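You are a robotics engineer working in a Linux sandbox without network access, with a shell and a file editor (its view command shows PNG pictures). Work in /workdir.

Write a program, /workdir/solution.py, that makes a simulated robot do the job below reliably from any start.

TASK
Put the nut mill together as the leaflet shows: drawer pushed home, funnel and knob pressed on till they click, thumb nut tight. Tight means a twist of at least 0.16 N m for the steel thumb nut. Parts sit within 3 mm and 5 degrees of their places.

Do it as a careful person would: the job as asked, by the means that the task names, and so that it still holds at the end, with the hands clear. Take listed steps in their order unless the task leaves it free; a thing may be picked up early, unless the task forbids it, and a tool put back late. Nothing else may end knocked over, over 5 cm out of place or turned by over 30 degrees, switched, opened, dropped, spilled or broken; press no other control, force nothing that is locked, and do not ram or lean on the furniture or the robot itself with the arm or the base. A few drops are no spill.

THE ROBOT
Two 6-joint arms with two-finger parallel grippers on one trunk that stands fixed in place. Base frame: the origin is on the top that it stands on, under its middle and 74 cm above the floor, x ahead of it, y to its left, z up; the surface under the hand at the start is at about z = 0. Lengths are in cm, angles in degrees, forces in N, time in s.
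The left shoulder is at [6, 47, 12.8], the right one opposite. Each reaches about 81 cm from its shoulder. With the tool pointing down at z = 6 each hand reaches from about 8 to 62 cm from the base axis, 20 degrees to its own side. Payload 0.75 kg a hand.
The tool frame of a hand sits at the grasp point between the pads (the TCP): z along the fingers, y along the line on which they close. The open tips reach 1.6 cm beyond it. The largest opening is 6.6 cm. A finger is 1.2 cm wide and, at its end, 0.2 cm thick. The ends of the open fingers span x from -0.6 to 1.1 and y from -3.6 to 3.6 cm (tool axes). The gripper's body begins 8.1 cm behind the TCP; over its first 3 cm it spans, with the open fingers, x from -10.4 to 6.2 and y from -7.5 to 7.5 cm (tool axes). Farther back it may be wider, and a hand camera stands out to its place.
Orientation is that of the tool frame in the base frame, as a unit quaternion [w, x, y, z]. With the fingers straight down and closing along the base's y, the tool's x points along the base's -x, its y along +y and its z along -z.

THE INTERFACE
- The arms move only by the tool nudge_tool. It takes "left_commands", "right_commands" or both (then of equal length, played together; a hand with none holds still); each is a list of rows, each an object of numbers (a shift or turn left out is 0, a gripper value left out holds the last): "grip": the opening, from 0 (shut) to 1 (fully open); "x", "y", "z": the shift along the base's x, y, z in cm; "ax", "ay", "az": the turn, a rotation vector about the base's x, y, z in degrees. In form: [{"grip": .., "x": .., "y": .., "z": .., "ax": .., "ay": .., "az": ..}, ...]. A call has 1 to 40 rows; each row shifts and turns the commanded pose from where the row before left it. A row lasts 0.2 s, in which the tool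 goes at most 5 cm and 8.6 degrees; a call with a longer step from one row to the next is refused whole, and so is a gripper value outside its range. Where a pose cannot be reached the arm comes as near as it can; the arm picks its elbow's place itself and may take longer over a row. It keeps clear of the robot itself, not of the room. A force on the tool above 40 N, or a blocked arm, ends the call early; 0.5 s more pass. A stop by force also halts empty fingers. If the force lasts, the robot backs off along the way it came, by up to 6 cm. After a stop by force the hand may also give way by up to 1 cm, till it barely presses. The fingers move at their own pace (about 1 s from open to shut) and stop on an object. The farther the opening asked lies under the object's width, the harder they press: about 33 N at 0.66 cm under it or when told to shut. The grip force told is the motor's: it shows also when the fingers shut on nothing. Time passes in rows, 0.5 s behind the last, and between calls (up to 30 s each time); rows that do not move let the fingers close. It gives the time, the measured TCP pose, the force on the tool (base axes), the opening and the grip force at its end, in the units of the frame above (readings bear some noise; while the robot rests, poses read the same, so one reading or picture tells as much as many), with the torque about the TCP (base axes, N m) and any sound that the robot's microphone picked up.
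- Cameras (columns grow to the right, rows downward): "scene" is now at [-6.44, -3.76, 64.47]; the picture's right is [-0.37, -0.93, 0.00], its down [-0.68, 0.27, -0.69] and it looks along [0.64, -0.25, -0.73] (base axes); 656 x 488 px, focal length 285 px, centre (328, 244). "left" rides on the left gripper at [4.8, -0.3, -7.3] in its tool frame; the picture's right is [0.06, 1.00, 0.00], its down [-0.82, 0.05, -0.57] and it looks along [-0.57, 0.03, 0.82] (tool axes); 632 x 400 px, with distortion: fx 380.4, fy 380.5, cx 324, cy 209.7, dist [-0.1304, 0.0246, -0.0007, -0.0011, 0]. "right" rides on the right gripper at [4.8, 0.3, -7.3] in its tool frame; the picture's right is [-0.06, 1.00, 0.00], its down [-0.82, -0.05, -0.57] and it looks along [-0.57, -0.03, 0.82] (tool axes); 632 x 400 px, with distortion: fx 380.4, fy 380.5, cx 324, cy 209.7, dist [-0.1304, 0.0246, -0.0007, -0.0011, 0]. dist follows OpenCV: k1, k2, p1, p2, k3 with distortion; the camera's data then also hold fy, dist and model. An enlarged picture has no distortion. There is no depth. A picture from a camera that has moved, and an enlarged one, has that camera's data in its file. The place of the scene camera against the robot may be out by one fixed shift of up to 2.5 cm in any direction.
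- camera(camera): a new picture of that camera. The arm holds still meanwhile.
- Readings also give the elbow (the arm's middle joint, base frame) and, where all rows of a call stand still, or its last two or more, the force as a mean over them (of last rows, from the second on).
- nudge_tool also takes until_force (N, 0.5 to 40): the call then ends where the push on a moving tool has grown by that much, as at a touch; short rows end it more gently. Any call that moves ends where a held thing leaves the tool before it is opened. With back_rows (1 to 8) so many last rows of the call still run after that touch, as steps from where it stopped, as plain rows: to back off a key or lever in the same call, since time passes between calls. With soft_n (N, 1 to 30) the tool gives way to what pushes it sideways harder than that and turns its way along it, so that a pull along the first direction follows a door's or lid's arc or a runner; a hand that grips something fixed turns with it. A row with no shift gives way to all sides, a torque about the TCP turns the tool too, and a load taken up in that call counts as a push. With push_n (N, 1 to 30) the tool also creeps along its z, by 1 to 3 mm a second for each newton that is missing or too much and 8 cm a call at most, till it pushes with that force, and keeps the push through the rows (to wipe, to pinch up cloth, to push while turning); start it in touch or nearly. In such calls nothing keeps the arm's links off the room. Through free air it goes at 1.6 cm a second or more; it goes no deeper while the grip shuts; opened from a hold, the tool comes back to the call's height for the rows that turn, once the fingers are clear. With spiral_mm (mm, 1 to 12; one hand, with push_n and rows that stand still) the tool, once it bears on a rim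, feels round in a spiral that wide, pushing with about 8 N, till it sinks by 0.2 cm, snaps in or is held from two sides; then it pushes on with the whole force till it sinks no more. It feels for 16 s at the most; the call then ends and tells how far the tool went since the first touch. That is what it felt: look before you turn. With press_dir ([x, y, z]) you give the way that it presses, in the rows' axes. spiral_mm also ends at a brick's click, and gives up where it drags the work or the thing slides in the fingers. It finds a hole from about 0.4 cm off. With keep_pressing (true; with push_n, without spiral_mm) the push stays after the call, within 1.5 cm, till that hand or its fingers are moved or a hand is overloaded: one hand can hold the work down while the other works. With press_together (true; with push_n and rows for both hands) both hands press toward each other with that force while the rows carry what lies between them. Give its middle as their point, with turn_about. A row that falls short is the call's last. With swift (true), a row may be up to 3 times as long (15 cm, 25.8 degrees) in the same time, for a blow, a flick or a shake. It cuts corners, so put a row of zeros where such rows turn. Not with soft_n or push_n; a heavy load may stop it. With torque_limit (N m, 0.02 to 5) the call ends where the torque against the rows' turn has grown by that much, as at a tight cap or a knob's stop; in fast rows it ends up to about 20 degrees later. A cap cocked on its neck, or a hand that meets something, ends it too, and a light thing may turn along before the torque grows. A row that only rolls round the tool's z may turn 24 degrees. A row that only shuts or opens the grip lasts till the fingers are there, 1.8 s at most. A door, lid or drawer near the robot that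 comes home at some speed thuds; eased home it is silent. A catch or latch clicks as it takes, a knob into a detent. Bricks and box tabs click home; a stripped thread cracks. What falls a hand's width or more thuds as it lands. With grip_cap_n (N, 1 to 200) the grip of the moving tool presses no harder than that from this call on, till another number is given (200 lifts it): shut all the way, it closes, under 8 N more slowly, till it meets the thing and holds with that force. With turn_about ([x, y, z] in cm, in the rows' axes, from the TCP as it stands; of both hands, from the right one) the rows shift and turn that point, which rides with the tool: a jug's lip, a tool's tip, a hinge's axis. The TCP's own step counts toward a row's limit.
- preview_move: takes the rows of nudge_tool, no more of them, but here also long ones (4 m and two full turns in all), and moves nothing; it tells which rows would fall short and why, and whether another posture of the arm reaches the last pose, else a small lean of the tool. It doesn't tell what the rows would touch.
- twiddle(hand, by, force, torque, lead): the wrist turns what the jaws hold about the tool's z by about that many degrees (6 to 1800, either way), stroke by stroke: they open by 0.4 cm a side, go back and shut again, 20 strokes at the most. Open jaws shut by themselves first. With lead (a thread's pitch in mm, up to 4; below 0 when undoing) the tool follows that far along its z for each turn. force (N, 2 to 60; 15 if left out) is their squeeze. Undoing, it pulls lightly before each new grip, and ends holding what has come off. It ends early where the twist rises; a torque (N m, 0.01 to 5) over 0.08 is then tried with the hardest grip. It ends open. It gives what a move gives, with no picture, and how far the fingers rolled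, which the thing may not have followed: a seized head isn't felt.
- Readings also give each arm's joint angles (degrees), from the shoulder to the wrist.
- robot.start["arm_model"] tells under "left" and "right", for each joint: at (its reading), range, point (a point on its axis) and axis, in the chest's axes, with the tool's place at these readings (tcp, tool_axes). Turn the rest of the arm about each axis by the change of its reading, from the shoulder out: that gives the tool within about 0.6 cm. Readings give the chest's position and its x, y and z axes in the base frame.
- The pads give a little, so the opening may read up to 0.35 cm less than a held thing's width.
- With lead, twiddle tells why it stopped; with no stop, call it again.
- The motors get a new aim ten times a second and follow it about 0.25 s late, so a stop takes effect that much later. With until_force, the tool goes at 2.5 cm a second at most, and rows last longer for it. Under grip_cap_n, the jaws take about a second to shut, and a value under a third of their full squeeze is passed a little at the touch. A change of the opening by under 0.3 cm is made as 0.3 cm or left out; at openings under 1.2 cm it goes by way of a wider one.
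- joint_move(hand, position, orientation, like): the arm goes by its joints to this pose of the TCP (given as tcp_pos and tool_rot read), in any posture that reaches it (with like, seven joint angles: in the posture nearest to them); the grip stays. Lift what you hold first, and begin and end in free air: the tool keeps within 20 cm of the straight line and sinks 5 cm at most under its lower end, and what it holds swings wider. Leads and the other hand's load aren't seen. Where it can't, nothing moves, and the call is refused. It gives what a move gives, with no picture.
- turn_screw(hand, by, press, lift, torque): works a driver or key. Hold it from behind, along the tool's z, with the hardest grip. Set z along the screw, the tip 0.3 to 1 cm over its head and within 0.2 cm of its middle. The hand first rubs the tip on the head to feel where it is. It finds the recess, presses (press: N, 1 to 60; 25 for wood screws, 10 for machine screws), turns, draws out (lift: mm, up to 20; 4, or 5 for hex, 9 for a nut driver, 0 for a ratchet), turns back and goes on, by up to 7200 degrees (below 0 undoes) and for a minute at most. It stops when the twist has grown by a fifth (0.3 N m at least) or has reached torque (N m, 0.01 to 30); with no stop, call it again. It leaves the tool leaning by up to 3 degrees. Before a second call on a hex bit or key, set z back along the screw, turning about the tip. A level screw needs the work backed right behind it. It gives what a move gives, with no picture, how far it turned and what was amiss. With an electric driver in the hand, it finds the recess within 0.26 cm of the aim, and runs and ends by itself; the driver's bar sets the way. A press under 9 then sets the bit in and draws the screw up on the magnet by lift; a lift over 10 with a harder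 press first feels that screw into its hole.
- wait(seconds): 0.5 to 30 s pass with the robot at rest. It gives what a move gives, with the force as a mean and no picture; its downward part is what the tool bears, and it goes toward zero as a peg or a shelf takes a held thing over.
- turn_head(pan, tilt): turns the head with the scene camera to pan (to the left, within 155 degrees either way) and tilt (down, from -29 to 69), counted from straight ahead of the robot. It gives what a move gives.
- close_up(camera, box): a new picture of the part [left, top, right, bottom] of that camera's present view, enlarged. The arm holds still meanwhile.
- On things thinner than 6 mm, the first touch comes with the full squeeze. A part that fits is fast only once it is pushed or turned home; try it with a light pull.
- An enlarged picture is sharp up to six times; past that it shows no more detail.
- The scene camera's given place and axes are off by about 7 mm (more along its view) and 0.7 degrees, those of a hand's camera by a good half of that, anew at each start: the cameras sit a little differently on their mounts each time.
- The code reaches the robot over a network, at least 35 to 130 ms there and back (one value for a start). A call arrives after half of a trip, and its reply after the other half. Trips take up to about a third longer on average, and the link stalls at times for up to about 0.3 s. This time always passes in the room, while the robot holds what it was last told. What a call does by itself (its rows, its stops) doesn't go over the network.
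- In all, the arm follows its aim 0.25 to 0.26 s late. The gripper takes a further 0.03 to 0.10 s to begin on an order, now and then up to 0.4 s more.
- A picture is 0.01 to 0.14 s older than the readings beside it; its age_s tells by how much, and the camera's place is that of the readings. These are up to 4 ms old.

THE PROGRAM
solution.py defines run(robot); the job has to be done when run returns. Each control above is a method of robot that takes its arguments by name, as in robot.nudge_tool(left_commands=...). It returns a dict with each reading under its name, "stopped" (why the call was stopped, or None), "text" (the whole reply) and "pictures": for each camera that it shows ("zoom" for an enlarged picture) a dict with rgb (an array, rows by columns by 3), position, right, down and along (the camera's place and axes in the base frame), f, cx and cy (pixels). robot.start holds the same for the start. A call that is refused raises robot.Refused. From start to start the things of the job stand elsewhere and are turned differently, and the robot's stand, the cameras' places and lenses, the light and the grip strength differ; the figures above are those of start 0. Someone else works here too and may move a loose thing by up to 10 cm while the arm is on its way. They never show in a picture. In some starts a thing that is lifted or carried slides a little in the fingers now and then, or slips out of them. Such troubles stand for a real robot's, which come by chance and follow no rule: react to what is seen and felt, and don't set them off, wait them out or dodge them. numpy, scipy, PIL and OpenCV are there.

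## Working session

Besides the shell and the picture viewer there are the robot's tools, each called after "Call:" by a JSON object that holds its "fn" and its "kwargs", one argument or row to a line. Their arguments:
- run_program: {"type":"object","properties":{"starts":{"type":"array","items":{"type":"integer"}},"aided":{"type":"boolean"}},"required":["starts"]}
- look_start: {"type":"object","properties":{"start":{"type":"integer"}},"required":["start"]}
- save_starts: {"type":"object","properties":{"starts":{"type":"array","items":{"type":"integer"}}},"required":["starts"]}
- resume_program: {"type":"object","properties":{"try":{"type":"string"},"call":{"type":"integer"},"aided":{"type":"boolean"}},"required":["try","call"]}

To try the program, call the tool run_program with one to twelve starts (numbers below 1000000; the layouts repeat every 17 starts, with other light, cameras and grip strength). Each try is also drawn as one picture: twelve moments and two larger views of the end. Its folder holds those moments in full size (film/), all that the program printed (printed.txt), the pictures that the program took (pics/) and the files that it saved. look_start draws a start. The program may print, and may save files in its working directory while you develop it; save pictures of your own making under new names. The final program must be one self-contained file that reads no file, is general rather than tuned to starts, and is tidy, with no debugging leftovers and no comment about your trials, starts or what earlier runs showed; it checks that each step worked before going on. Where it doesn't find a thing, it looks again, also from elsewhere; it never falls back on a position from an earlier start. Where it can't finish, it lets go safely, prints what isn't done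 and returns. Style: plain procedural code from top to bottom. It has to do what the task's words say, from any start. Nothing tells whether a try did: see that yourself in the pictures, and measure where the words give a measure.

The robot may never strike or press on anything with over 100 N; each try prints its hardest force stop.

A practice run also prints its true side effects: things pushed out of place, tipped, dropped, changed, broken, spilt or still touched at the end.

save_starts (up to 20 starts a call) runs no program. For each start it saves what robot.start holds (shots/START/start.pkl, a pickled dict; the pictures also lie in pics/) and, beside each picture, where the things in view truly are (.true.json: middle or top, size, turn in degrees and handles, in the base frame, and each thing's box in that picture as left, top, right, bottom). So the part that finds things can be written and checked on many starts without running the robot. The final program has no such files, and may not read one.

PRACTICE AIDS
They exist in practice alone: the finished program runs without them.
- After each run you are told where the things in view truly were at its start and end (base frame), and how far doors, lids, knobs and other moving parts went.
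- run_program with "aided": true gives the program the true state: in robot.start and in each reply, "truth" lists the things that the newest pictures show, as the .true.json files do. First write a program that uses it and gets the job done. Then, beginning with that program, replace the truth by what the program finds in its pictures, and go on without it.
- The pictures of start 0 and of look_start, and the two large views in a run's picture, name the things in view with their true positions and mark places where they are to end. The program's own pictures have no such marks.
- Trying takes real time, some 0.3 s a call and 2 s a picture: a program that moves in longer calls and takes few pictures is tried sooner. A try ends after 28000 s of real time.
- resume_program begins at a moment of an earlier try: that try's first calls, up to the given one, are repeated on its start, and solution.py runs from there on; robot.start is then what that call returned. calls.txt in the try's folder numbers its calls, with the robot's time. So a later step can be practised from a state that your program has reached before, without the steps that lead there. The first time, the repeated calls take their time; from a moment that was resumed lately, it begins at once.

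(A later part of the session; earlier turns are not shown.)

```bash
cd /workdir && cat src/g_* 
```

```text
# ---------------------------------------------------------------- finding the parts

WORK_AREA = np.array([[-3.0, -58.0], [58.0, 30.0]])
HEAP_SLOPE = 1.4
KNOWN, TABLE, WARM, DARK, PALE = range(5)
WARM_PARTS = ('drawer', 'bush', 'knob')


def in_work_area(points):
    return np.all((WORK_AREA[0] < points[..., :2]) & (points[..., :2] < WORK_AREA[1]), axis=-1)


def table_grid(low, high, step):
    x, y = np.meshgrid(np.arange(low[0], high[0], step), np.arange(low[1], high[1], step), indexing='ij')
    return np.dstack([x, y, 0 * x])


def silhouette(view, things, grow=0.0):
    """The pixels that these things cover, each of their solids taken `grow` larger."""
    mask = np.zeros(view.rgb.shape[:2], np.uint8)
    for shape, pose in things:
        for solid in shape:
            if solid.kind in ('block', 'lathe'):
                spots = pixels(view, padded(moved(pose @ solid.place, solid.rows[:, :3]), grow))
                cv2.fillConvexPoly(mask, cv2.convexHull(np.round(spots).astype(np.int32)), 1)
    return mask > 0


def tones(view, known):
    """For each pixel whether it has the table's colour, in light or in shade, or a warm, dark or pale one."""
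    spots = pixels(view, table_grid(*WORK_AREA, 1.0).reshape(-1, 3))
    spots = spots[in_picture(view, spots)]
    spots = spots[colours((~known).astype(np.float32), spots) > 0.9]
    logs = np.log(view.soft + 6)
    table = colours(logs, spots)
    for _ in range(3):
        tint = np.abs((table - np.median(table, 0)) @ [1, 0, -1])
        table = table[tint <= np.quantile(tint, 0.75)]
    red, green, blue = np.moveaxis(logs - np.median(table, 0), 2, 0)
    odd = np.hypot((red - green) / 0.1, (blue - green) / 0.15) + np.maximum(-green - 0.6, green - 0.3).clip(0) * 3
    return np.select([known, odd < 1, red - blue > 0.15, green < -0.55], [KNOWN, TABLE, WARM, DARK], PALE)


def stands_free(tone, mask):
    """Whether some table shows round these pixels, as it does not round a drawing on a sheet."""
    inner, outer = (cv2.dilate(mask.astype(np.uint8), np.ones((size, size))) > 0 for size in (5, 11))
    return np.mean(tone[outer & ~inner] <= TABLE) > 0.25


def tidied(mask, gap):
    """A mask without its specks and with its narrow gaps closed."""
    solid = ndimage.binary_opening(mask, np.ones((2, 2)))
    return cv2.morphologyEx(solid.astype(np.uint8), cv2.MORPH_CLOSE, np.ones((gap, gap)))


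def fit_near(view, name, pose, radius, yaws=None, sink=0.05):
    """The best fit of a part that rests as in this pose, turned by one of the yaws and within a radius of it."""
    shape, middle = SHAPES[name], moved(pose, POINTS[name].mean(0))
    scale = view.focal[0] / np.linalg.norm(middle - view.pose[:3, 3])
    shrink, fits = max(1, round(scale / (14 if np.ptp(POINTS[name]) < 6 else 8))), []
    yaws = yaws or (range(-8, 9, 2) if period(name, pose) else [0])
    turned = [shift(*middle) @ turn(z=yaw) @ shift(*-middle) @ pose for yaw in yaws]
    for _, guess, slide in slide_search(view, shape, turned, radius * scale, shrink):
        spot = ground_spot(view, pixels(view, middle) + slide, middle[2])[0]
        fits.append(fit_shape([view], shape, shift(*spot - middle) @ guess, [1, 1, sink, 0, 0, 10 * (len(yaws) > 1)],
                              (3 * shrink + 3, 2 * shrink + 2, 4, 3), about=shift(*spot)))
    return best_fit(fits, by='merit')


def spun(view, name, fit):
    """A fit of a nearly round part, turned to where its lugs or its square show best.

    A part that has tipped over may roll, so only its support is taken from that turn.
    """
    if name in ('ring', 'cone') and fit.support > 0.4:
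        body, marks = SHAPES[name][:1], [solid for solid in SHAPES[name] if solid.kind == 'block']
        sight = SimpleNamespace(**{**vars(view), 'blockers': view.blockers + [(body, fit.pose)]})
        turns = [fit_shape([sight], marks, fit.pose @ turn(z=wrap(yaw, PERIOD[name])), [0, 0, 0, 0, 0, 3], (5, 3))
                 for yaw in range(0, PERIOD[name], 5)]
        best = max(turns, key=lambda each: (each.support - 0.5) * each.count + 2 * (each is turns[0]))
        pose = fit.pose if is_tipped(fit.pose) else best.pose
        fit = fit_shape([view], SHAPES[name], best.pose, [0.05, 0.05, 0.05, 0, 0, 0], (3,))
        fit.pose = pose
    return fit


def fit_any_way(job, view, name, spot, radius):
    """The best fit of a part that rests near a spot, however it is turned; after a mishap it may also have tipped over."""
    fits = []
    for angle in (0, *TIPPED.get(name, ()) * job.upset):
        pose = shift(*spot) @ resting(name, angle)
        fit = fit_near(view, name, pose, radius, range(0, period(name, pose) or 1, 10))
        if fit.support > 0.4:
            fit = spun(view, name, best_fit([fit, fit_near(view, name, fit.pose, 1.0, sink=0.15)], by='merit'))
            fit.merit *= 0.85 if angle else 1.0
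            fits.append(fit)
    return best_fit(fits, by='merit')


def missing_parts(job):
    return [name for name in SEATS if name not in (*job.place, job.left.held, job.right.held)]


def spot_part(job, view, name, patch):
    """The best fit of a part to a patch of the table; its support counts for less where little of it shows."""
    height, eye, middle = POINTS[name][:, 2].mean(), view.pose[:3, 3], patch.mean(0)
    radius = np.linalg.norm(patch - middle, axis=1).max() + 1.0 + height
    fit = fit_any_way(job, view, name, middle + (eye - middle) * [1, 1, 0] * height / eye[2], radius)
    if fit.support > 0.4:
        whole = len(visible_edges(SimpleNamespace(**{**vars(view), 'blockers': []}), SHAPES[name], fit.pose).point)
        shown = fit.count / (whole + 1) * in_picture(view, pixels(view, moved(fit.pose, POINTS[name]))).mean()
        fit.support *= min(1.0, 0.5 + shown) * in_work_area(fit.pose[:3, 3])
    return fit


def patches(view, tone):
    """The patches of one tone in the work area, as points on the table: large ones first, but huge ones last."""
    found = []
    for shade in (WARM, DARK, PALE):
        count, labels = cv2.connectedComponents(tidied(tone == shade, 5))
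        for label in range(1, count):
            patch = ground_spot(view, np.argwhere(labels == label)[:, ::-1], 0.0)
            each = (np.linalg.norm(patch.mean(0) - view.pose[:3, 3]) / view.focal[0]) ** 2
            inside = patch[in_work_area(patch)]
            if len(inside) * each > 0.4 and stands_free(tone, labels == label):
                found.append((len(patch) * each, shade, inside, each))
    return [item[1:] for item in sorted(found, key=lambda item: (item[0] > 200, -item[0]))]


def is_mirage(job, name, pose):
    """Whether a hand has twice looked for the part there in vain."""
    return sum(np.linalg.norm(pose[:2, 3] - spot) < 2 for spot in job.mirages[name]) >= 2


def is_credible(job, view, tone, name, fit, spots):
    """Whether a fit has the part's tone, and either clear edges or the extent of the patch with these pixels.

    The cone mirrors the table and may have any tone.
    """
    if fit.support < 0.6 or fit.merit < 15 or is_mirage(job, name, fit.pose):
        return False
    thing = [(SHAPES[name], fit.pose)]
    outline = silhouette(view, thing)
    shown = tone[outline & (tone != KNOWN)]
    toned = name == 'cone' or np.sum(shown == WARM if name in WARM_PARTS else shown > WARM) > len(shown) / 4
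    covers = silhouette(view, thing, 0.25)[spots[:, 1], spots[:, 0]].mean() > 0.85
    return toned and stands_free(tone, outline) and (fit.support > 0.7 and fit.score > 0.42 or covers and fit.score > 0.36)


def spot_parts(job, view, look):
    """Look closely, by `look`, at each patch in the view that is not table, for the parts that are missing."""
    tone = tones(view, silhouette(view, view.blockers + things_in_sight(job), 0.35) | (view.free < 1))
    for shade, patch, pixel_area in patches(view, tone):
        close = None
        while True:
            spots = np.round(pixels(view, patch)).astype(int).clip(0, view.size - 1)
            unexplained = tone[spots[:, 1], spots[:, 0]] != KNOWN
            patch, spots = patch[unexplained], spots[unexplained]
            names = [name for name in missing_parts(job) if (name in WARM_PARTS) == (shade == WARM)
                     and len(patch) * pixel_area > 0.3 + 0.015 * np.ptp(POINTS[name]) ** 2]
            if not names:
                break
            close = close or look(padded(patch, 2.5))
            sight = SimpleNamespace(**{**vars(close), 'blockers': close.blockers + things_in_sight(job),
                                       'free': close.free * ~silhouette(close, things_in_sight(job), 0.1)})
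            fits = {name: spot_part(job, sight, name, patch) for name in names}
            fits = {name: fit for name, fit in fits.items() if is_credible(job, view, tone, name, fit, spots)}
            if not fits:
                break
            name = max(fits, key=lambda each: fits[each].merit)
            job.place[name] = fits[name].pose
            tone[silhouette(view, [(SHAPES[name], job.place[name])], 0.35)] = KNOWN


def spot_on_mill(job, view):
    """Look for the missing parts on the mill's foot and top, where they may have fallen."""
    things = things_in_sight(job)
    view.blockers, view.free = view.blockers + things, view.free * ~silhouette(view, things[1:] + [(COLLAR, job.mill)], 0.1)
    for name in missing_parts(job):
        fits = []
        for middle, half in LEDGES:
            for side in (-0.5, 0.5):
                fit = fit_any_way(job, view, name, moved(job.mill, middle + half * [0, side, 0]), half[0] + 1)
                if fit.support > 0.7 and not is_mirage(job, name, fit.pose):
                    centre = moved(inverse(job.mill) @ fit.pose, POINTS[name]).mean(0)
                    fits += [fit] * bool(np.all(np.abs(centre - middle)[:2] < half[:2]))
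        fit = best_fit(fits, by='merit')
        if fit.score > 0.48 and fit.merit > 25:
            job.place[name] = fit.pose


def map_clutter(job):
    """Take what else stands on the table for heaps that rise from their near edges, and keep their points."""
    view, step = job.overview, 1.0
    low, eye = np.array([-4.0, -56.0]), view.pose[:3, 3]
    ground = table_grid(low, (108, 66), step)
    spots = pixels(view, ground)
    known = silhouette(view, view.blockers + things_in_sight(job), 0.6)
    strange, covered = (colours(mask.astype(np.float32), spots) > 0.5 for mask in (tones(view, known) > TABLE, known))
    heaps = tidied(strange & in_picture(view, spots), 5)
    _, labels, stats, _ = cv2.connectedComponentsWithStats(heaps)
    areas = stats[labels, cv2.CC_STAT_AREA] * heaps * step ** 2
    large = areas > 300
    for _ in range(30):
        large |= covered & (cv2.dilate(large.astype(np.uint8), np.ones((1, 3))) > 0)
    heaps = large | (areas > 15)
    job.specks = ground[~heaps & (areas > 2)]
    points = ground[heaps]
    inward, depth, inside = unit((eye - points) * [1, 1, 0]), np.full(len(points), step / 2), np.ones(len(points), bool)
    for distance in np.arange(step, 75, step):
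        cells = np.round(((points + distance * inward)[:, :2] - low) / step).astype(int)
        inside &= heaps[tuple(np.clip(cells, 0, np.array(heaps.shape) - 1).T)]
        depth += step * inside
    away = np.linalg.norm((eye - points)[:, :2], axis=1)
    points = points + (eye - points) * (depth / (away + eye[2] / HEAP_SLOPE))[:, None]
    points = points[points[:, 0] < 72]
    job.clutter = np.vstack([points[np.unique(np.round(points / 1.5), axis=0, return_index=True)[1]], ROBOT_POINTS])


def is_still_there(job, name):
    """Whether a loose part shows where it was left; one that is hidden from the scene camera is taken to be there."""
    pose, points = job.place[name], moved(job.place[name], POINTS[name])
    others = job.overview.blockers + things_in_sight(job, without=name)
    if hidden(others, points, job.overview.pose[:3, 3]).mean() > 0.3:
        return True
    view = scene_view(job, padded(points, 2.5))
    view.blockers = others
    fit = spun(view, name, fit_near(view, name, pose, 0.6, sink=0.15))
    return fit.support > 0.6 and fit.score > 0.38 and np.linalg.norm((fit.pose - pose)[:3, 3]) < 1.0


def survey(job, parts=True):
    """With both hands out of the way, find anew the loose parts and the clutter that the scene camera sees."""
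    stand_back(job.right)
    stand_back(job.left)
    job.overview = scene_view(job)
    if parts:
        for name in list(job.place):
            if name not in job.fitted and short_of_seat(job, name) is None and not is_still_there(job, name):
                del job.place[name]
        spot_parts(job, scene_view(job, table_grid(*WORK_AREA, 4.0).reshape(-1, 3)), lambda points: scene_view(job, points))
        if job.upset and missing_parts(job):
            spot_on_mill(job, mill_view(job))
    map_clutter(job)


def cells_in_sight(job, arm, angles, cells):
    lens = lens_at(arm, pose_at(arm, angles))
    spots = pixels(lens, cells)
    seen = in_picture(lens, spots, 25) & (spots[:, 1] < lens.centre[1])
    seen &= np.linalg.norm(cells - lens.pose[:3, 3], axis=1) < 45
    seen[seen] = ~hidden(things_in_sight(job), cells[seen], lens.pose[:3, 3])
    return seen


def search(job, names):
    """Look for these parts with the hands' cameras, first where the scene camera cannot see."""
    cells = table_grid(*WORK_AREA, 1.5).reshape(-1, 3) + (0, 0, 0.3)
    taken = hidden(things_in_sight(job) + [(ROBOT, np.eye(4))], cells, (30, -15, 1e4))
    cells = cells[~taken & (KDTree(job.clutter[:, :2]).query(cells[:, :2])[0] > 1.5)]
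    doubt = np.where(hidden(things_in_sight(job), cells, job.overview.pose[:3, 3]), 1.0, 0.05)
    neighbours = KDTree(cells).query_ball_point(cells, 6)
    for _ in range(14):
        if all(name in job.place for name in names):
            return survey(job, parts=False)
        middle = np.argmax([doubt[near].sum() for near in neighbours])
        options = [(doubt[cells_in_sight(job, arm, angles, cells)].sum() / (1 + (arm is job.left)), arm, angles)
                   for arm in (job.right, job.left) if arm.sightings and arm.held is None
                   for angles in viewpoints(arm, cells[middle], (24, 32), (-30, -15, 0, 15), (0, 20), 2.5)
                   if pose_at(arm, angles)[2, 3] > 14]
        doubt[neighbours[middle]] *= 0.5
        for _, arm, angles in sorted(options, key=lambda option: -option[0])[:6]:
            path = clear_path(arm, angles)
            if path:
                stand_back(other_arm(arm))
                play_rows(arm, path)
                set_opening(arm, FULL_OPENING)
                view = hand_view(arm)
                view.blockers.append((ROBOT, np.eye(4)))
                spot_parts(job, view, lambda points: hand_view(arm, points, most=2.0))
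                doubt[cells_in_sight(job, arm, angles, cells)] *= 0.02
                break
    if not all(name in job.place for name in names):
        job.mirages.clear()
        raise Trouble('the ' + ' and '.join(name for name in names if name not in job.place) + ' cannot be found')
```

```bash
cd /workdir && cat src/h_* 
```

```text
# ---------------------------------------------------------------- choosing a hold

HOVER = 6.0
DOWN = np.array([0, 0, -1.0])


def turned_seats(job, name):
    """The poses in which a part is in its place."""
    seat = job.mill @ SEATS[name]
    if name == 'crank' and 'cone' in job.fitted:
        seat = seat @ turn(z=wrap(heading(job.place['cone']) - heading(seat), 90))
    if name == 'knob' and 'crank' in job.fitted:
        seat = job.place['crank'] @ PIN
    return [seat @ turn(z=yaw) for yaw in range(0, 360, PERIOD[name] or 20)]


def nearest_seat(job, name, pose):
    return min(turned_seats(job, name), key=lambda seat: abs(wrap(heading(seat) - heading(pose))))


def short_of_seat(job, name, pose=None):
    """How far out along its way in a part sits on the mill; None if it is elsewhere."""
    pose = job.place[name] if pose is None else pose
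    x, y, z = moved(inverse(turned_seats(job, name)[0]), pose[:3, 3])
    if name == 'drawer':
        return -x if -10 < x < 1 and np.hypot(y, z) < 0.8 else None
    return z if np.hypot(x, y) < 0.7 and -1 < z < ENTRY[name] + 0.1 else None


def way_in(name, seat):
    """The poses through which a part is led, from above to where it is let go."""
    if name == 'drawer':
        return [seat @ shift(-13, 0, 3), seat @ shift(-11.6, 0, 0.1), seat @ shift(-5.5, 0, 0.1)]
    heights = ENTRY[name] + (3.5 if name == 'knob' else 2.0), ENTRY[name], 2.7 if name == 'bush' else 0.0
    return [seat @ shift(z=height) for height in heights]


def strain(arm, poses, width, points, least):
    """How awkward these poses of the tool are; infinite if one is barred."""
    hulls, worst = hand_hulls(width, arm.job.margin), 0.0
    for pose in poses:
        angles = angles_for(arm, pose)
        room = clearance(arm, angles, hulls, points, low=True)
        if room < least:
            return np.inf
        spare = np.minimum(angles - JOINT_LOW, JOINT_HIGH - angles)
        worst = max(worst, 2 * np.exp(-spare / 8).sum() + abs(angles[5]) / 150 + 3 * max(0.0, 1 - room))
    return worst


def pick_strain(arm, pose, grasp, points, least=0.3):
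    """How awkward it is to take a part so, counting against it holds like those that have failed."""
    at = pose @ grasp.pose
    cost = strain(arm, [at, at @ shift(z=-2.5), shift(z=4) @ at], grasp.opening, points, least)
    if np.isinf(cost):
        return cost
    cost += 2 * sum(pose_gap(at, failed) < 3.5 for failed in arm.failed)
    return cost + strain(arm, [at @ shift(z=-HOVER)], FULL_OPENING, points, 2.5 * least) / 2


def best_seat(arm, name, grip, width, least=0.0):
    """The least strain of fitting a part that sits so in the hand, and the seat for that."""
    points = obstacles(arm.job, without=name)
    return min(((strain(arm, [pose @ inverse(grip) for pose in way_in(name, seat)], width, points, least), seat)
                for seat in turned_seats(arm.job, name)), key=lambda item: item[0])


def fitting_grasp(job, name, pose):
    """The best hold in which the right hand can take a part from this pose and fit it, or None."""
    arm, best, least = job.right, None, np.inf
    points = np.vstack([obstacles(job, without=name), moved(pose, POINTS[name])])
    options = [(grasp.cost + pick_strain(arm, pose, grasp, points), grasp) for grasp in grasps(name, True)]
    for cost, grasp in sorted(options, key=lambda item: item[0]):
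        if cost >= least or (best is not None and not PERIOD[name] and name != 'funnel'):
            break
        cost += best_seat(arm, name, inverse(grasp.pose), grasp.width)[0]
        if cost < least:
            best, least = grasp, cost
    return best


def free_spots(job, name, angle):
    """Poses on bare table for a part that leans so, in a list for each spot; the handy and roomy spots first."""
    front = -15 if name == 'drawer' or 'drawer' in job.fitted else -28
    lane = moved(job.mill, table_grid((front, -8), (8, 9), 2.0).reshape(-1, 3))
    others = np.vstack([obstacles(job, without=name), job.specks, lane,
                        *(moved(pose, POINTS[other]).mean(0) for other, pose in job.place.items() if other != name)])
    others = np.unique(np.round(others[:, :2] * 2), axis=0) / 2
    rest, yaws, spots = resting(name, angle), range(0, 360, 30), []
    half = moved(rest, POINTS[name]).max(0)[:2]
    for x, y in itertools.product(range(6, 46, 3), range(-48, 15, 3)):
        near = others[np.linalg.norm(others - (x, y), axis=1) < np.hypot(*half) + 5] - (x, y)
        rooms = [np.linalg.norm((np.abs(near @ turn(z=yaw)[:2, :2]) - half).clip(0), axis=1).min(initial=5) for yaw in yaws]
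        poses = [standing(x, y, yaw) @ rest for yaw, room in zip(yaws, rooms) if room > max(2.0, np.median(rooms) - 1.5)]
        if poses:
            spots.append((np.hypot(x - 15, y + 8) / 12 - np.median(rooms), poses))
    return [poses for _, poses in sorted(spots, key=lambda spot: spot[0])]


def set_down_leans(name, pose):
    """The leans at which a part that was taken from this pose may be put down, the best first."""
    if not is_tipped(pose):
        return [0]
    return [SELF_RIGHTING.get(name, 0), *(angle for angle in TIPPED[name] if angle < lean(pose) + 40)]


def rolled_to(spot, hold):
    """A spot at which a round part leans, with the part rolled so that the hand in this hold is on its upper side."""
    down, along = -spot[2, :2], hold[:2, 2]
    return spot @ turn(z=np.degrees(np.arctan2(*down[::-1]) - np.arctan2(*along[::-1])) * (lean(spot) > 1))


def is_handy(job, name, spot):
    """Whether the right hand can fit a part from this spot or, if it lies there, can swing it up."""
    if not is_tipped(spot) or name not in WAISTS:
        return fitting_grasp(job, name, spot if is_tipped(spot) else upright(spot)) is not None
    points, steepest = obstacles(job, without=name), 0.72 if lean(spot) > 135 else -0.6
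    return any(pick_strain(job.right, spot, grasp, points) < 3
               for grasp in carrying_grasps(name, spot) if grasp.pose[2, 2] < steepest)


def plan_relay(job, name):
    """An arm, a hold and a free spot by which a part can be brought to where it is handy; or None."""
    pose, others = job.place[name], obstacles(job, without=name)
    points = np.vstack([others, moved(pose, POINTS[name])])
    options = [(grasp.cost + pick_strain(arm, pose, grasp, points) + (arm is job.left), arm, grasp)
               for arm in (job.right, job.left) if arm.sightings for grasp in carrying_grasps(name, pose)]
    options = sorted((option for option in options if np.isfinite(option[0])), key=lambda option: option[0])
    for angle in set_down_leans(name, pose):
        spots = free_spots(job, name, angle)[:40]
        for _, arm, grasp in options[:12] + options[12::4]:
            for poses in spots:
                choices = [rolled_to(spot, grasp.pose) for spot in poses]
                costs = [pick_strain(arm, spot, grasp, others) for spot in choices]
                for index in np.argsort(costs)[:3]:
                    if costs[index] < 4 and is_handy(job, name, choices[index]):
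                        return arm, grasp, choices[index]
    return None


# ---------------------------------------------------------------- taking and putting down

def look_closely(arm, name):
    """Refine a part's pose with the hand's camera."""
    job, pose = arm.job, arm.job.place[name]
    view = hand_view(arm, padded(moved(pose, POINTS[name]), 1.8))
    view.blockers += things_in_sight(job, without=name)
    fit = fit_near(view, name, pose, 1.5, sink=0.25)
    if (job.upset or fit.support < 0.7) and short_of_seat(job, name) is None:
        spot = *moved(pose, POINTS[name]).mean(0)[:2], underside(name, pose)
        other = fit_any_way(job, view, name, spot, 1.5 + np.ptp(POINTS[name]) / 2)
        fit = other if other.merit > 1.1 * fit.merit else fit
    if fit.support < 0.5:
        job.mirages[name].append(job.place.pop(name)[:2, 3])
        raise Trouble(f'the {name} is not where it was')
    job.place[name] = spun(view, name, fit).pose


def fit_in_hand(view, name, grip):
    """The best fit of a held part; one that has slid in the fingers has to show clearly better."""
    shape, pads, expected = SHAPES[name], view.tool @ PADS, view.tool @ grip
    spin = 4.0 if name in ('ring', 'cone') else 0.5
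    roll = 0.4 if name in ('drawer', 'crank') else 1.0
    fit = best_fit((fit_shape([view], shape, expected, [0.3, 0.04, 0.15, roll, 3.0, spin], reaches, pads)
                    for reaches in ((6, 4, 3), (12, 8, 5, 3), (24, 16, 10, 6, 4, 3))), by='score')
    if fit.support > 0.85 and fit.score > 0.5:
        return fit
    slides = [shift(z=-0.3), shift(z=0.4), shift(z=0.9), shift(0.4), shift(-0.4), turn(x=5 * roll), turn(x=-5 * roll),
              *(turn(y=pitch) for pitch in (-18, -7, 7, 18))]
    slid = best_fit((fit_shape([view], shape, expected, [0.5, 0.1, 0.5, 4 * roll ** 2, 8, spin + 1.5], (20, 14, 10, 6, 4, 3),
                               pads, pads @ slide @ inverse(pads) @ expected) for slide in slides), by='score')
    return slid if slid.score > (1.0 if slid.support > fit.support + 0.1 else 1.12) * fit.score else fit


def measure_grip(arm):
    """Measure how the part sits between the fingers."""
    name = arm.held
    view = hand_view(arm, padded(moved(tool(arm) @ arm.grip, POINTS[name]), 1.0))
    view.blockers += things_in_sight(arm.job)
    fit = fit_in_hand(view, name, arm.grip)
    if opening(arm) < 0.5 * arm.grasp.width - 0.3 or (name == 'funnel' and fit.support < 0.4):
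        arm.held = None
        raise Trouble(f'the {name} is not in the hand')
    if fit.support > 0.45:
        arm.grip = inverse(view.tool) @ spun(view, name, fit).pose
    return fit


def squared_up(grip, grasp, name):
    """A part's pose in the hand once the closing fingers have centred and aligned it."""
    x, _, z, _, pitch, spin = numbers(inverse(PADS) @ grip @ grasp.pose @ PADS)
    return PADS @ motion([x, 0, z, 0, pitch, spin * (name in ('ring', 'cone'))]) @ inverse(grasp.closed @ PADS)


def close_on(arm, name, grasp):
    """Go to a part, look at it and close the fingers on it in this hold."""
    job = arm.job
    stand_back(other_arm(arm))
    planned, arm.fitting = job.place[name] @ grasp.pose, False
    travel(arm, planned @ shift(z=-HOVER))
    if opening(arm) < FULL_OPENING - 0.3:
        set_opening(arm, FULL_OPENING)
    arm.failed.append(planned)
    look_closely(arm, name)
    arm.failed.pop()
    pose = shift(z=max(0.0, -underside(name, job.place[name]))) @ job.place[name]
    if pose_gap(planned, pose @ grasp.pose) > 2.5 or np.isinf(pick_strain(arm, pose, grasp, obstacles(job), 0.05)):
        raise Surprise(f'the {name} needs another hold')
    goal = job.place[name] @ grasp.pose
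    arm.failed.append(goal)
    set_opening(arm, grasp.opening)
    glide(arm, goal @ shift(z=-grasp.approach))
    settle(arm, goal @ shift(z=0.3 - grasp.approach), aside=0.15, height=0.3, tries=4)
    if not advance(arm, goal @ shift(z=-0.2), goal[:3, 2], 0.8):
        raise Trouble(f'the fingers met something on their way to the {name}')
    settle(arm, goal, aside=0.1, height=0.15)
    set_opening(arm, 0.0, grip_cap_n=200)
    arm.held, arm.grasp, arm.taken_from = name, grasp, job.place.pop(name)
    job.mirages[name].clear()
    arm.grip = squared_up(inverse(tool(arm)) @ arm.taken_from, grasp, name)


def take(arm, name, grasp):
    """Take a part in this hold and lift it clear."""
    lift = 7.0 if short_of_seat(arm.job, name) is None else max(7.0, ENTRY[name] + 1.5)
    close_on(arm, name, grasp)
    glide(arm, shift(z=lift) @ tool(arm))
    measure_grip(arm)
    arm.failed.pop()


def carrying(arm, pose):
    """The tool's pose that has the held part at this pose."""
    return pose @ inverse(arm.grip)


def let_go(arm, distance):
    """Open the fingers and draw them off the part."""
    name, pose = arm.held, tool(arm) @ arm.grip
    arm.job.place[name], arm.held = pose, None
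    set_opening(arm, min(opening(arm) + 1.2, FULL_OPENING))
    back_off(arm, distance)


def back_off(arm, distance):
    glide(arm, tool(arm) @ shift(z=-distance), step=1.0)


def put_down(arm, wanted=None):
    """Put what the hand holds down on the wanted spot or, failing that, on the next handy one."""
    name, points = arm.held, obstacles(arm.job)

    def awkward(spot):
        return strain(arm, [carrying(arm, shift(z=z) @ spot) for z in (0.3, 4)] + [carrying(arm, spot) @ shift(z=-5)],
                      opening(arm) + 1.2, points, 0.2)

    if wanted is None:
        measure_grip(arm)
    spots = (poses for angle in set_down_leans(name, arm.taken_from) for poses in free_spots(arm.job, name, angle))
    for poses in itertools.chain([] if wanted is None else [[wanted]], spots):
        spot = min((rolled_to(each, inverse(arm.grip)) for each in poses), key=awkward)
        if awkward(spot) < 4:
            travel(arm, carrying(arm, shift(z=4) @ spot))
            measure_grip(arm)
        if awkward(spot) < 4:
            if advance(arm, carrying(arm, shift(z=1.0) @ spot), DOWN, 1.0):
                advance(arm, carrying(arm, spot), DOWN, 0.3)
            if (tool(arm) @ arm.grip - spot)[2, 3] < 0.75:
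                let_go(arm, arm.grasp.approach + 2)
                arm.job.place[name] = spot if is_tipped(spot) else upright(arm.job.place[name])
                return
            glide(arm, shift(z=5) @ tool(arm))
            arm.job.specks = np.vstack([arm.job.specks, moved(spot, POINTS[name])])
    raise Trouble(f'there is no free spot for the {name}')


def relay(job, name):
    """Bring a part to a free spot within easy reach of the right hand, with less margin where room is scarce."""
    try:
        for job.margin in MARGINS:
            plan = plan_relay(job, name)
            if plan is not None:
                arm, grasp, spot = plan
                take(arm, name, grasp)
                put_down(arm, spot)
                return True
        return False
    finally:
        job.margin = MARGINS[0]
```

```bash
cd /workdir && cat src/i_* src/j_*
```

```text
# ---------------------------------------------------------------- fitting the parts

NUT_TWIST, NUT_TWIST_LEAST = 0.36, 0.27
THREAD_PITCH = 0.125
PECKS = [[(0, 0, 0), (0, 0, 0)]] + [[(*moved(turn(z=angle), (radius, 0, 0))[:2], yaw)
                                     for angle, yaw in zip(range(first, 360, 90), (twist, -twist) * 2)]
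                                    for radius, first, twist in ((0.09, 0, 1.5), (0.16, 45, 3), (0.24, 0, 0))]
SEAT_PLAY = {'drawer': [0.4, 0.15, 0.03, 0, 0, 1], 'ring': [0.08, 0.08, 0.3, 2, 2, 5],
             'cone': [0.05, 0.05, 0.3, 0.5, 0.5, 10], 'crank': [0.08, 0.08, 0.2, 1.5, 1.5, 10],
             'knob': [0.4, 0.4, 0.3, 2, 2, 0]}


def look_at_mill(job, name, least):
    """With the hands out of the way, see how far short of its place a part sits; None if it is not on the mill."""
    stand_back(job.right)
    stand_back(job.left)
    view = mill_view(job)
    if not follow_mill(job, view, 7.0):
        raise Trouble('the mill is not where it was')
    if name == 'knob':
        view.blockers = things_in_sight(job, without='crank')
        refit_crank(job, view, job.place['crank'], [0.05, 0.05, 0.03, 0.5, 0.7, 10])
    view.blockers = things_in_sight(job, without=name)
    seat = nearest_seat(job, name, job.place.get(name, job.mill))
    if name == 'drawer':
        guesses = [seat @ shift(-out) for out in np.arange(0, 9.5, 0.5)]
    else:
        yaws = {'ring': (0, -30, 30, 60, 90, 120), 'cone': (0, -20, 20, 45), 'crank': (0, -8, 8)}.get(name, (0,))
        guesses = [seat @ shift(z=height) @ turn(z=yaw) @ (DROOP if name == 'crank' else np.eye(4))
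                   for height in np.arange(0, ENTRY[name], 0.4) for yaw in yaws]
    play = SEAT_PLAY.get(name, [0.08, 0.08, 0.3, 2, 2, 0])
    fits = []
    for guess in guesses:
        fits.append(fit_shape([view], SHAPES[name], guess, play, (7, 4, 3)))
        if fits[-1].support > 0.85:
            break
    fit = best_fit(fits)
    if fit.support < least:
        return None
    job.place[name] = fit.pose
    return short_of_seat(job, name)


def refit_crank(job, view, about, slack):
    """Measure the crank anew, as it turns freely and hangs a little."""
    crank = job.place['crank']
    fit = best_fit(fit_shape([view], SHAPES['crank'], crank, slack, (12, 8, 5, 3), about, crank @ turn(z=yaw))
                   for yaw in np.array([0, -0.6, 0.6, -1.2, 1.2]) * slack[5])
    if fit.support > 0.5:
        job.place['crank'] = fit.pose
    return fit


def aim_at_seat(arm):
    """Bring the held part over its way in, look at both it and the mill, and choose the seat."""
    job, name = arm.job, arm.held
    cost, seat = best_seat(arm, name, arm.grip, opening(arm), least=-0.5)
    if np.isinf(cost):
        put_down(arm)
        raise Trouble(f'the {name} cannot be fitted as it sits in the hand')
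    travel(arm, carrying(arm, way_in(name, seat)[0]))
    measure_grip(arm)
    view = hand_view(arm)
    view.blockers.append((SHAPES[name], view.tool @ arm.grip))
    if name == 'knob':
        view.blockers += things_in_sight(job, without='crank')
        found = refit_crank(job, view, seat, [0.4, 0.4, 0.06, 0.5, 0.5, 3]).support > 0.5
    elif name == 'drawer':
        mill = job.mill
        found = follow_mill(job, mill_view(job), 3.0)
        move_mill(job, job.mill if pose_gap(mill, job.mill) > 0.15 else mill)
    else:
        found = follow_mill(job, view, seat[2, 3] + GATE[name])
    if not found:
        raise Trouble('the mill is not where it was')
    return nearest_seat(job, name, seat)


def height_over(arm, seat):
    return (inverse(seat) @ tool(arm) @ arm.grip)[2, 3]


def peck(arm, line):
    """Try to lead the held part into its fit along the axis of this pose."""
    name, way = arm.held, -line[:3, 2]
    gate = GATE[name]
    if not advance(arm, carrying(arm, line @ shift(z=gate + 0.35)), way, 0.25):
        return False
    settle(arm, carrying(arm, line @ shift(z=gate + 0.3)), arm.grip[:3, 3], aside=0.07)
    advance(arm, carrying(arm, line @ shift(z=gate - 0.55)), way, 0.2, loose=0.04)
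    if height_over(arm, line) > gate - 0.27:
        return False
    for yaw in (0, 3, -3, 6, -6) if name in ('ring', 'crank') else (0,):
        advance(arm, carrying(arm, way_in(name, line)[-1] @ turn(z=yaw)), way, 0.6 if gate > 1.5 else 0.25, loose=0.12,
                ease=0.0 if name == 'nut' else 0.6)
        if height_over(arm, line) < ENTERED[name]:
            return True
    return False


def lead_on(arm):
    """Lead the held part down over the shaft, collar or pin, feeling about where it meets a rim."""
    name = arm.held
    for pecks in PECKS:
        seat = aim_at_seat(arm)
        glide(arm, carrying(arm, seat @ shift(z=ENTRY[name] + 1.3)))
        advance(arm, carrying(arm, seat @ shift(z=GATE[name] + 1.2)), -seat[:3, 2], 1.0)
        for x, y, yaw in pecks:
            if peck(arm, seat @ standing(x, y, yaw * bool(PERIOD[name]))):
                return
            glide(arm, shift(z=max(0.8, GATE[name] + 0.8 - height_over(arm, seat))) @ tool(arm), 0.5)
        glide(arm, shift(z=ENTRY[name] + 2 - height_over(arm, seat)) @ tool(arm), 1.0)
    put_down(arm)
    raise Trouble(f'the {name} does not go on')


def lead_drawer_in(arm):
    """Put the drawer's back end into the mill and slide it half way in."""
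    for asides in ((0, 0.15, -0.15), (0, 0.3, -0.3)):
        seat = aim_at_seat(arm)
        way, (_, level, inside) = seat[:3, 0], way_in('drawer', seat)
        glide(arm, carrying(arm, level @ shift(-0.6, 0, 0.3)))
        for aside in asides:
            settle(arm, carrying(arm, level @ shift(0.9, aside, 0)), moved(arm.grip, (10, 0, 1)), aside=0.07, height=0.15)
            if advance(arm, carrying(arm, level @ shift(2.6, aside, 0)), way, 0.4):
                advance(arm, carrying(arm, inside), way, 0.6, loose=0.05)
                return
            glide(arm, carrying(arm, level), step=0.4)
        glide(arm, carrying(arm, level @ shift(-1.4, 0, 2)))
    put_down(arm)
    raise Trouble('the drawer does not go into the mill')


def put_on(arm):
    """Put the held part on the mill and take the hand off it."""
    job, name = arm.job, arm.held
    job.clicks = 0
    if name == 'drawer':
        lead_drawer_in(arm)
        return let_go(arm, 4.5)
    lead_on(arm)
    if name == 'nut':
        roll_wrist(arm, 150, 10, torque_limit=0.15)
    let_go(arm, max(4.0, SHAFT_TOP + 2 - moved(tool(arm), (0, 0, TIP))[2]))


def push_pose(job, point, direction, width, yaws, tilts):
    """The best pose of the right hand that has its fingertips at a point and leans toward a direction."""
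    arm, points = job.right, obstacles(job, without='drawer')
    poses = [shift(*point) @ turn(z=direction + yaw) @ turn(y=180 - tilt * np.cos(np.radians(yaw)))
             @ shift(-PAD_MIDDLE, 0, -TIP) for yaw in yaws for tilt in tilts]
    return min(poses, key=lambda pose: strain(arm, [pose @ shift(z=-1), pose @ shift(z=-HOVER)], width, points, -0.3))


def push_drawer(arm, out):
    """Ease the drawer home with the fingertips on either side of its knob."""
    job, seat = arm.job, arm.job.mill @ SEATS['drawer']
    way = seat[:3, 0]
    home = push_pose(job, moved(seat, (-1.3, 0, 2.2)), heading(seat), 4.8, (0, 180), (35,))
    travel(arm, shift(z=4) @ shift(*-(out + 1.5) * way) @ home)
    set_opening(arm, 4.8)
    glide(arm, shift(*-(out + 1.5) * way) @ home)
    settle(arm, shift(*-(out + 0.8) * way) @ home, aside=0.15)
    advance(arm, shift(*-0.8 * way) @ home, way, 0.6, loose=0.1)
    advance(arm, shift(*0.7 * way) @ home, way, 0.2, loose=0.35)
    job.place['drawer'] = seat
    glide(arm, shift(*-2.5 * way) @ tool(arm))
    back_off(arm, 5)


def press_on(arm, name, stride):
    """Press the funnel by its inner shoulder, or the knob by its top, harder by `stride` till it clicks."""
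    job = arm.job
    height, width, above = (3.35, 5.3, 11) if name == 'funnel' else (3.1, 0.6, 4)
    pose = push_pose(job, moved(turned_seats(job, name)[0], (0, 0, height)), 0, width, range(0, 360, 15), (0,))
    travel(arm, shift(z=above) @ pose)
    set_opening(arm, width)
    glide(arm, shift(z=2) @ pose)
    settle(arm, shift(z=1.4) @ pose, aside=0.1, height=0.2, tries=5)
    advance(arm, shift(z=-1) @ pose, DOWN, 0.3, loose=0.1, ease=0.0)
    for _ in range(int(4 / stride)):
        deeper = shift(z=tool(arm)[2, 3] - pose[2, 3] - stride) @ pose
        if job.clicks or not glide(arm, deeper, may_stop=True):
            break
    glide(arm, shift(z=above + 2) @ pose)


def roll_wrist(arm, angle, step, **options):
    """Turn only the last joint, to this angle; False if the twist rose on the way."""
    start = angles_now(arm)
    rolls = np.linspace(start[5], angle, 2 + int(abs(angle - start[5]) / step))[1:]
    return play_rows(arm, [np.r_[start[:5], roll] for roll in rolls], may_stop=True, **options)


def over_nut(arm, yaw, height):
    return standing(*arm.job.mill[:2, 3], yaw, height + 0.3 + TIP) @ turn(x=180)


def regrip_nut(arm, height, roll, squeeze):
    """Open, wind the wrist back and take the nut anew, with the tool's axis on the shaft."""
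    set_opening(arm, 4.0)
    roll_wrist(arm, roll, 22)
    settle(arm, over_nut(arm, heading(tool(arm)), height), aside=0.09, tries=6)
    set_opening(arm, 0.0, grip_cap_n=squeeze)
    if not 2.5 < opening(arm) < 3.3:
        raise Trouble('the nut is not between the fingers')


def twist_till_tight(arm):
    """Turn on in small steps; True once the twist has reached its mark, False if the nut just runs."""
    twist = most = 0.0
    for _ in range(20):
        roll_wrist(arm, angles_now(arm)[5] + 1.5, 2)
        last, twist = twist, arm.job.reply[arm.hand + '_moment'][2]
        most = max(most, min(last, twist))
        if most >= NUT_TWIST:
            break
    return most >= NUT_TWIST_LEAST


def tighten_nut(arm):
    """Run the nut down in long light strokes, then tighten it with the full grip."""
    job, lowest = arm.job, SEATS['nut'][2, 3]
    height = max(lowest, job.place['nut'][2, 3])
    yaw = min(range(0, 360, 20), key=lambda each: abs(angles_for(arm, over_nut(arm, each, height))[5] + 120))
    travel(arm, over_nut(arm, yaw, height + 4))
    set_opening(arm, FULL_OPENING)
    if not follow_mill(job, hand_view(arm), height):
        raise Trouble('the mill is not where it was')
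    advance(arm, over_nut(arm, yaw, height + 0.2), DOWN, 1.0)
    for _ in range(12):
        regrip_nut(arm, height, -150, 15)
        if height > lowest + 0.6:
            glide(arm, shift(z=-0.4) @ tool(arm))
        running = roll_wrist(arm, 150, 10, torque_limit=0.1)
        height = max(lowest, height - THREAD_PITCH * (angles_now(arm)[5] + 150) / 360)
        if not running:
            regrip_nut(arm, height, -30, 200)
            if twist_till_tight(arm):
                set_opening(arm, 4.2)
                return back_off(arm, 4)
    raise Trouble('the nut does not come tight')


def point_crank(job):
    """Turn the crank by its knob to point as the leaflet shows."""
    arm, knob = job.right, job.place['knob']
    miss = wrap(heading(job.mill @ SEATS['crank']) - heading(job.place['crank']))
    if abs(miss) > 1.3:
        points = obstacles(job)
        close_on(arm, 'knob', min(grasps('knob', True), key=lambda grasp: pick_strain(arm, knob, grasp, points)))
        start = tool(arm)
        for yaw in np.linspace(0, miss, 2 + int(abs(miss) / 6))[1:]:
            swing = job.mill @ turn(z=yaw) @ inverse(job.mill)
            glide(arm, swing @ start, step=0.4)
        settle(arm, swing @ start, aside=0.1, tries=5)
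        job.place['crank'] = swing @ job.place['crank']
        let_go(arm, 4.0)


# ---------------------------------------------------------------- the job

NEARLY_HOME = {'drawer': 9.5, 'funnel': 0.9, 'nut': 1.1, 'knob': 0.8}


def rise(arm):
    """Get a hand out of whatever it was doing, and back to its side."""
    job = arm.job
    if arm.held is not None and short_of_seat(job, arm.held, tool(arm) @ arm.grip) is not None:
        let_go(arm, 4.0)
    elif arm.held is None and pose_gap(tool(arm), pose_at(arm, REST)) > 2:
        if job.reply[arm.hand + '_grip_force'] > 2:
            set_opening(arm, opening(arm) + 1.2)
        back_off(arm, np.clip(24 - tool(arm)[2, 3], 0, 5))
    path, low = [angles_now(arm)], tool(arm)[2, 3]
    for height in (min(low + 4, 29), min(low + 8, 29), 29):
        path += joint_line(arm, path[-1], raised(arm, path[-1], height), 1.5)
    play_rows(arm, path)
    stand_back(arm)


def get_ready(job):
    """Find the mill and the things around it, and calibrate both arms and the scene camera on the mill."""
    for arm in (job.left, job.right):
        rise(arm)
    job.place = {}
    find_mill(job)
    survey(job, parts=False)
    calibrate_arm(job.right, 9)
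    stand_back(job.right)
    align_scene_camera(job)
    survey(job)
    try:
        calibrate_arm(job.left, 6)
    except Trouble as trouble:
        print(f'Going on with one hand: {trouble}.')
        job.left.sightings = []
    search(job, list(SEATS))


def in_drawers_way(job, name):
    x, y, z = moved(inverse(job.mill) @ job.place[name], POINTS[name]).T
    return np.any((z > 1.1) & (-23 - z / 2 < x) & (x < -5) & (np.abs(y) < 6.5 + z / 4))


def shut_in_later(job, name):
    """Whether a part lies near the mill, where those that go on before it will keep the right hand from it."""
    now, order = job.place, list(SEATS)
    if np.linalg.norm((now[name] - job.mill)[:2, 3]) > 20:
        return False
    job.place = now | {other: job.mill @ SEATS[other] for other in order[:order.index(name)]}
    barred = fitting_grasp(job, name, now[name]) is None
    job.place = now
    return barred


def clear_the_way(job, name):
    """Move the loose parts that this one would run into, and those that the growing mill would shut in."""
    for other in SEATS:
        if other != name and other not in job.fitted:
            if name == 'funnel' and other not in job.place:
                search(job, [other])
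            if other in job.place and name == 'drawer' and in_drawers_way(job, other):
                if not relay(job, other):
                    raise Trouble(f'the {other} lies in the way of the drawer')
            elif other in job.place and shut_in_later(job, other):
                relay(job, other)


def fetch(job, name):
    """Get a part into the right hand, in a hold in which it can be fitted."""
    if name not in job.place:
        search(job, [name])
    clear_the_way(job, name)
    for _ in range(4):
        grasp = fitting_grasp(job, name, job.place[name])
        if grasp is not None:
            take(job.right, name, grasp)
            job.right.fitting = True
            return
        if not relay(job, name):
            break
    raise Trouble(f'the {name} is out of reach')


def finish(job, name, short):
    """Push, press or screw home a part that is on the mill; how far short of its place it then is."""
    arm = job.right
    if name == 'drawer':
        push_drawer(arm, short)
    elif name == 'nut':
        tighten_nut(arm)
    elif name in ('funnel', 'knob') and not job.clicks:
        for stride in (0.3, 0.8, 1.3):
            press_on(arm, name, stride)
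            if job.clicks:
                break
        else:
            job.doubts.append(f'the {name} was not heard to click')
    elif name != 'knob':
        return short
    if name == 'knob':
        look_at_mill(job, name, 0.4)
        point_crank(job)
    return look_at_mill(job, name, 0.4)


def mount(job, name):
    """Bring a part to its place from wherever it is."""
    arm = job.right
    for hand in (job.left, arm):
        if hand.held is not None and not hand.fitting:
            put_down(hand)
    short = short_of_seat(job, name) if name in job.place else None
    if short is None or short > NEARLY_HOME.get(name, 0.3):
        if arm.held is None:
            fetch(job, name)
        put_on(arm)
        short = look_at_mill(job, name, 0.4)
    if short is not None and short <= NEARLY_HOME.get(name, 0.3):
        short = finish(job, name, short)
    if short is None or abs(short) > 0.3:
        raise Trouble(f'the {name} is not in its place')
    job.fitted.append(name)


def take_stock(job, name):
    """After a mishap, get the hands clear and see where everything is."""
    job.upset = True
    for arm in (job.right, job.left):
        rise(arm)
        if arm.held is not None:
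            measure_grip(arm)
    refind_mill(job)
    if job.right.held != name and look_at_mill(job, name, 0.65) is None:
        if name in job.place and short_of_seat(job, name) is not None:
            del job.place[name]
    survey(job)


def assemble(job):
    for _ in range(3):
        try:
            get_ready(job)
            break
        except Trouble as trouble:
            print(f'Looking again: {trouble}.')
    else:
        raise Trouble('the robot could not get its bearings')
    for name in SEATS:
        upset = False
        for _ in range(10):
            try:
                if upset:
                    take_stock(job, name)
                mount(job, name)
                break
            except Trouble as trouble:
                print(f'Trying again: {trouble}.')
                upset = not isinstance(trouble, Surprise)
        else:
            raise Trouble(f'the {name} could not be put in its place')


def leave_off(job):
    """Put down whatever is still held and take both hands away."""
    for arm in (job.right, job.left):
        try:
            rise(arm)
            if arm.held is not None:
                put_down(arm)
                stand_back(arm)
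        except Trouble as trouble:
            print(f'The {arm.hand} hand is not clear: {trouble}.')


def run(robot):
    job = SimpleNamespace(robot=robot, reply=robot.start, mill=shift(200), scene_fix=np.eye(4), overview=None,
                          place={}, fitted=[], clutter=ROBOT_POINTS, specks=ROBOT_POINTS, mirages=defaultdict(list),
                          margin=MARGINS[0], clicks=0, upset=False, doubts=[])
    job.left, job.right = make_arm(job, 'left'), make_arm(job, 'right')
    try:
        assemble(job)
    except Trouble as trouble:
        job.doubts.append(f'{trouble}; not fitted: ' + ', '.join(name for name in SEATS if name not in job.fitted))
        leave_off(job)
    print('Not done: ' + '; '.join(job.doubts) + '.' if job.doubts else 'The nut mill is assembled.')
```

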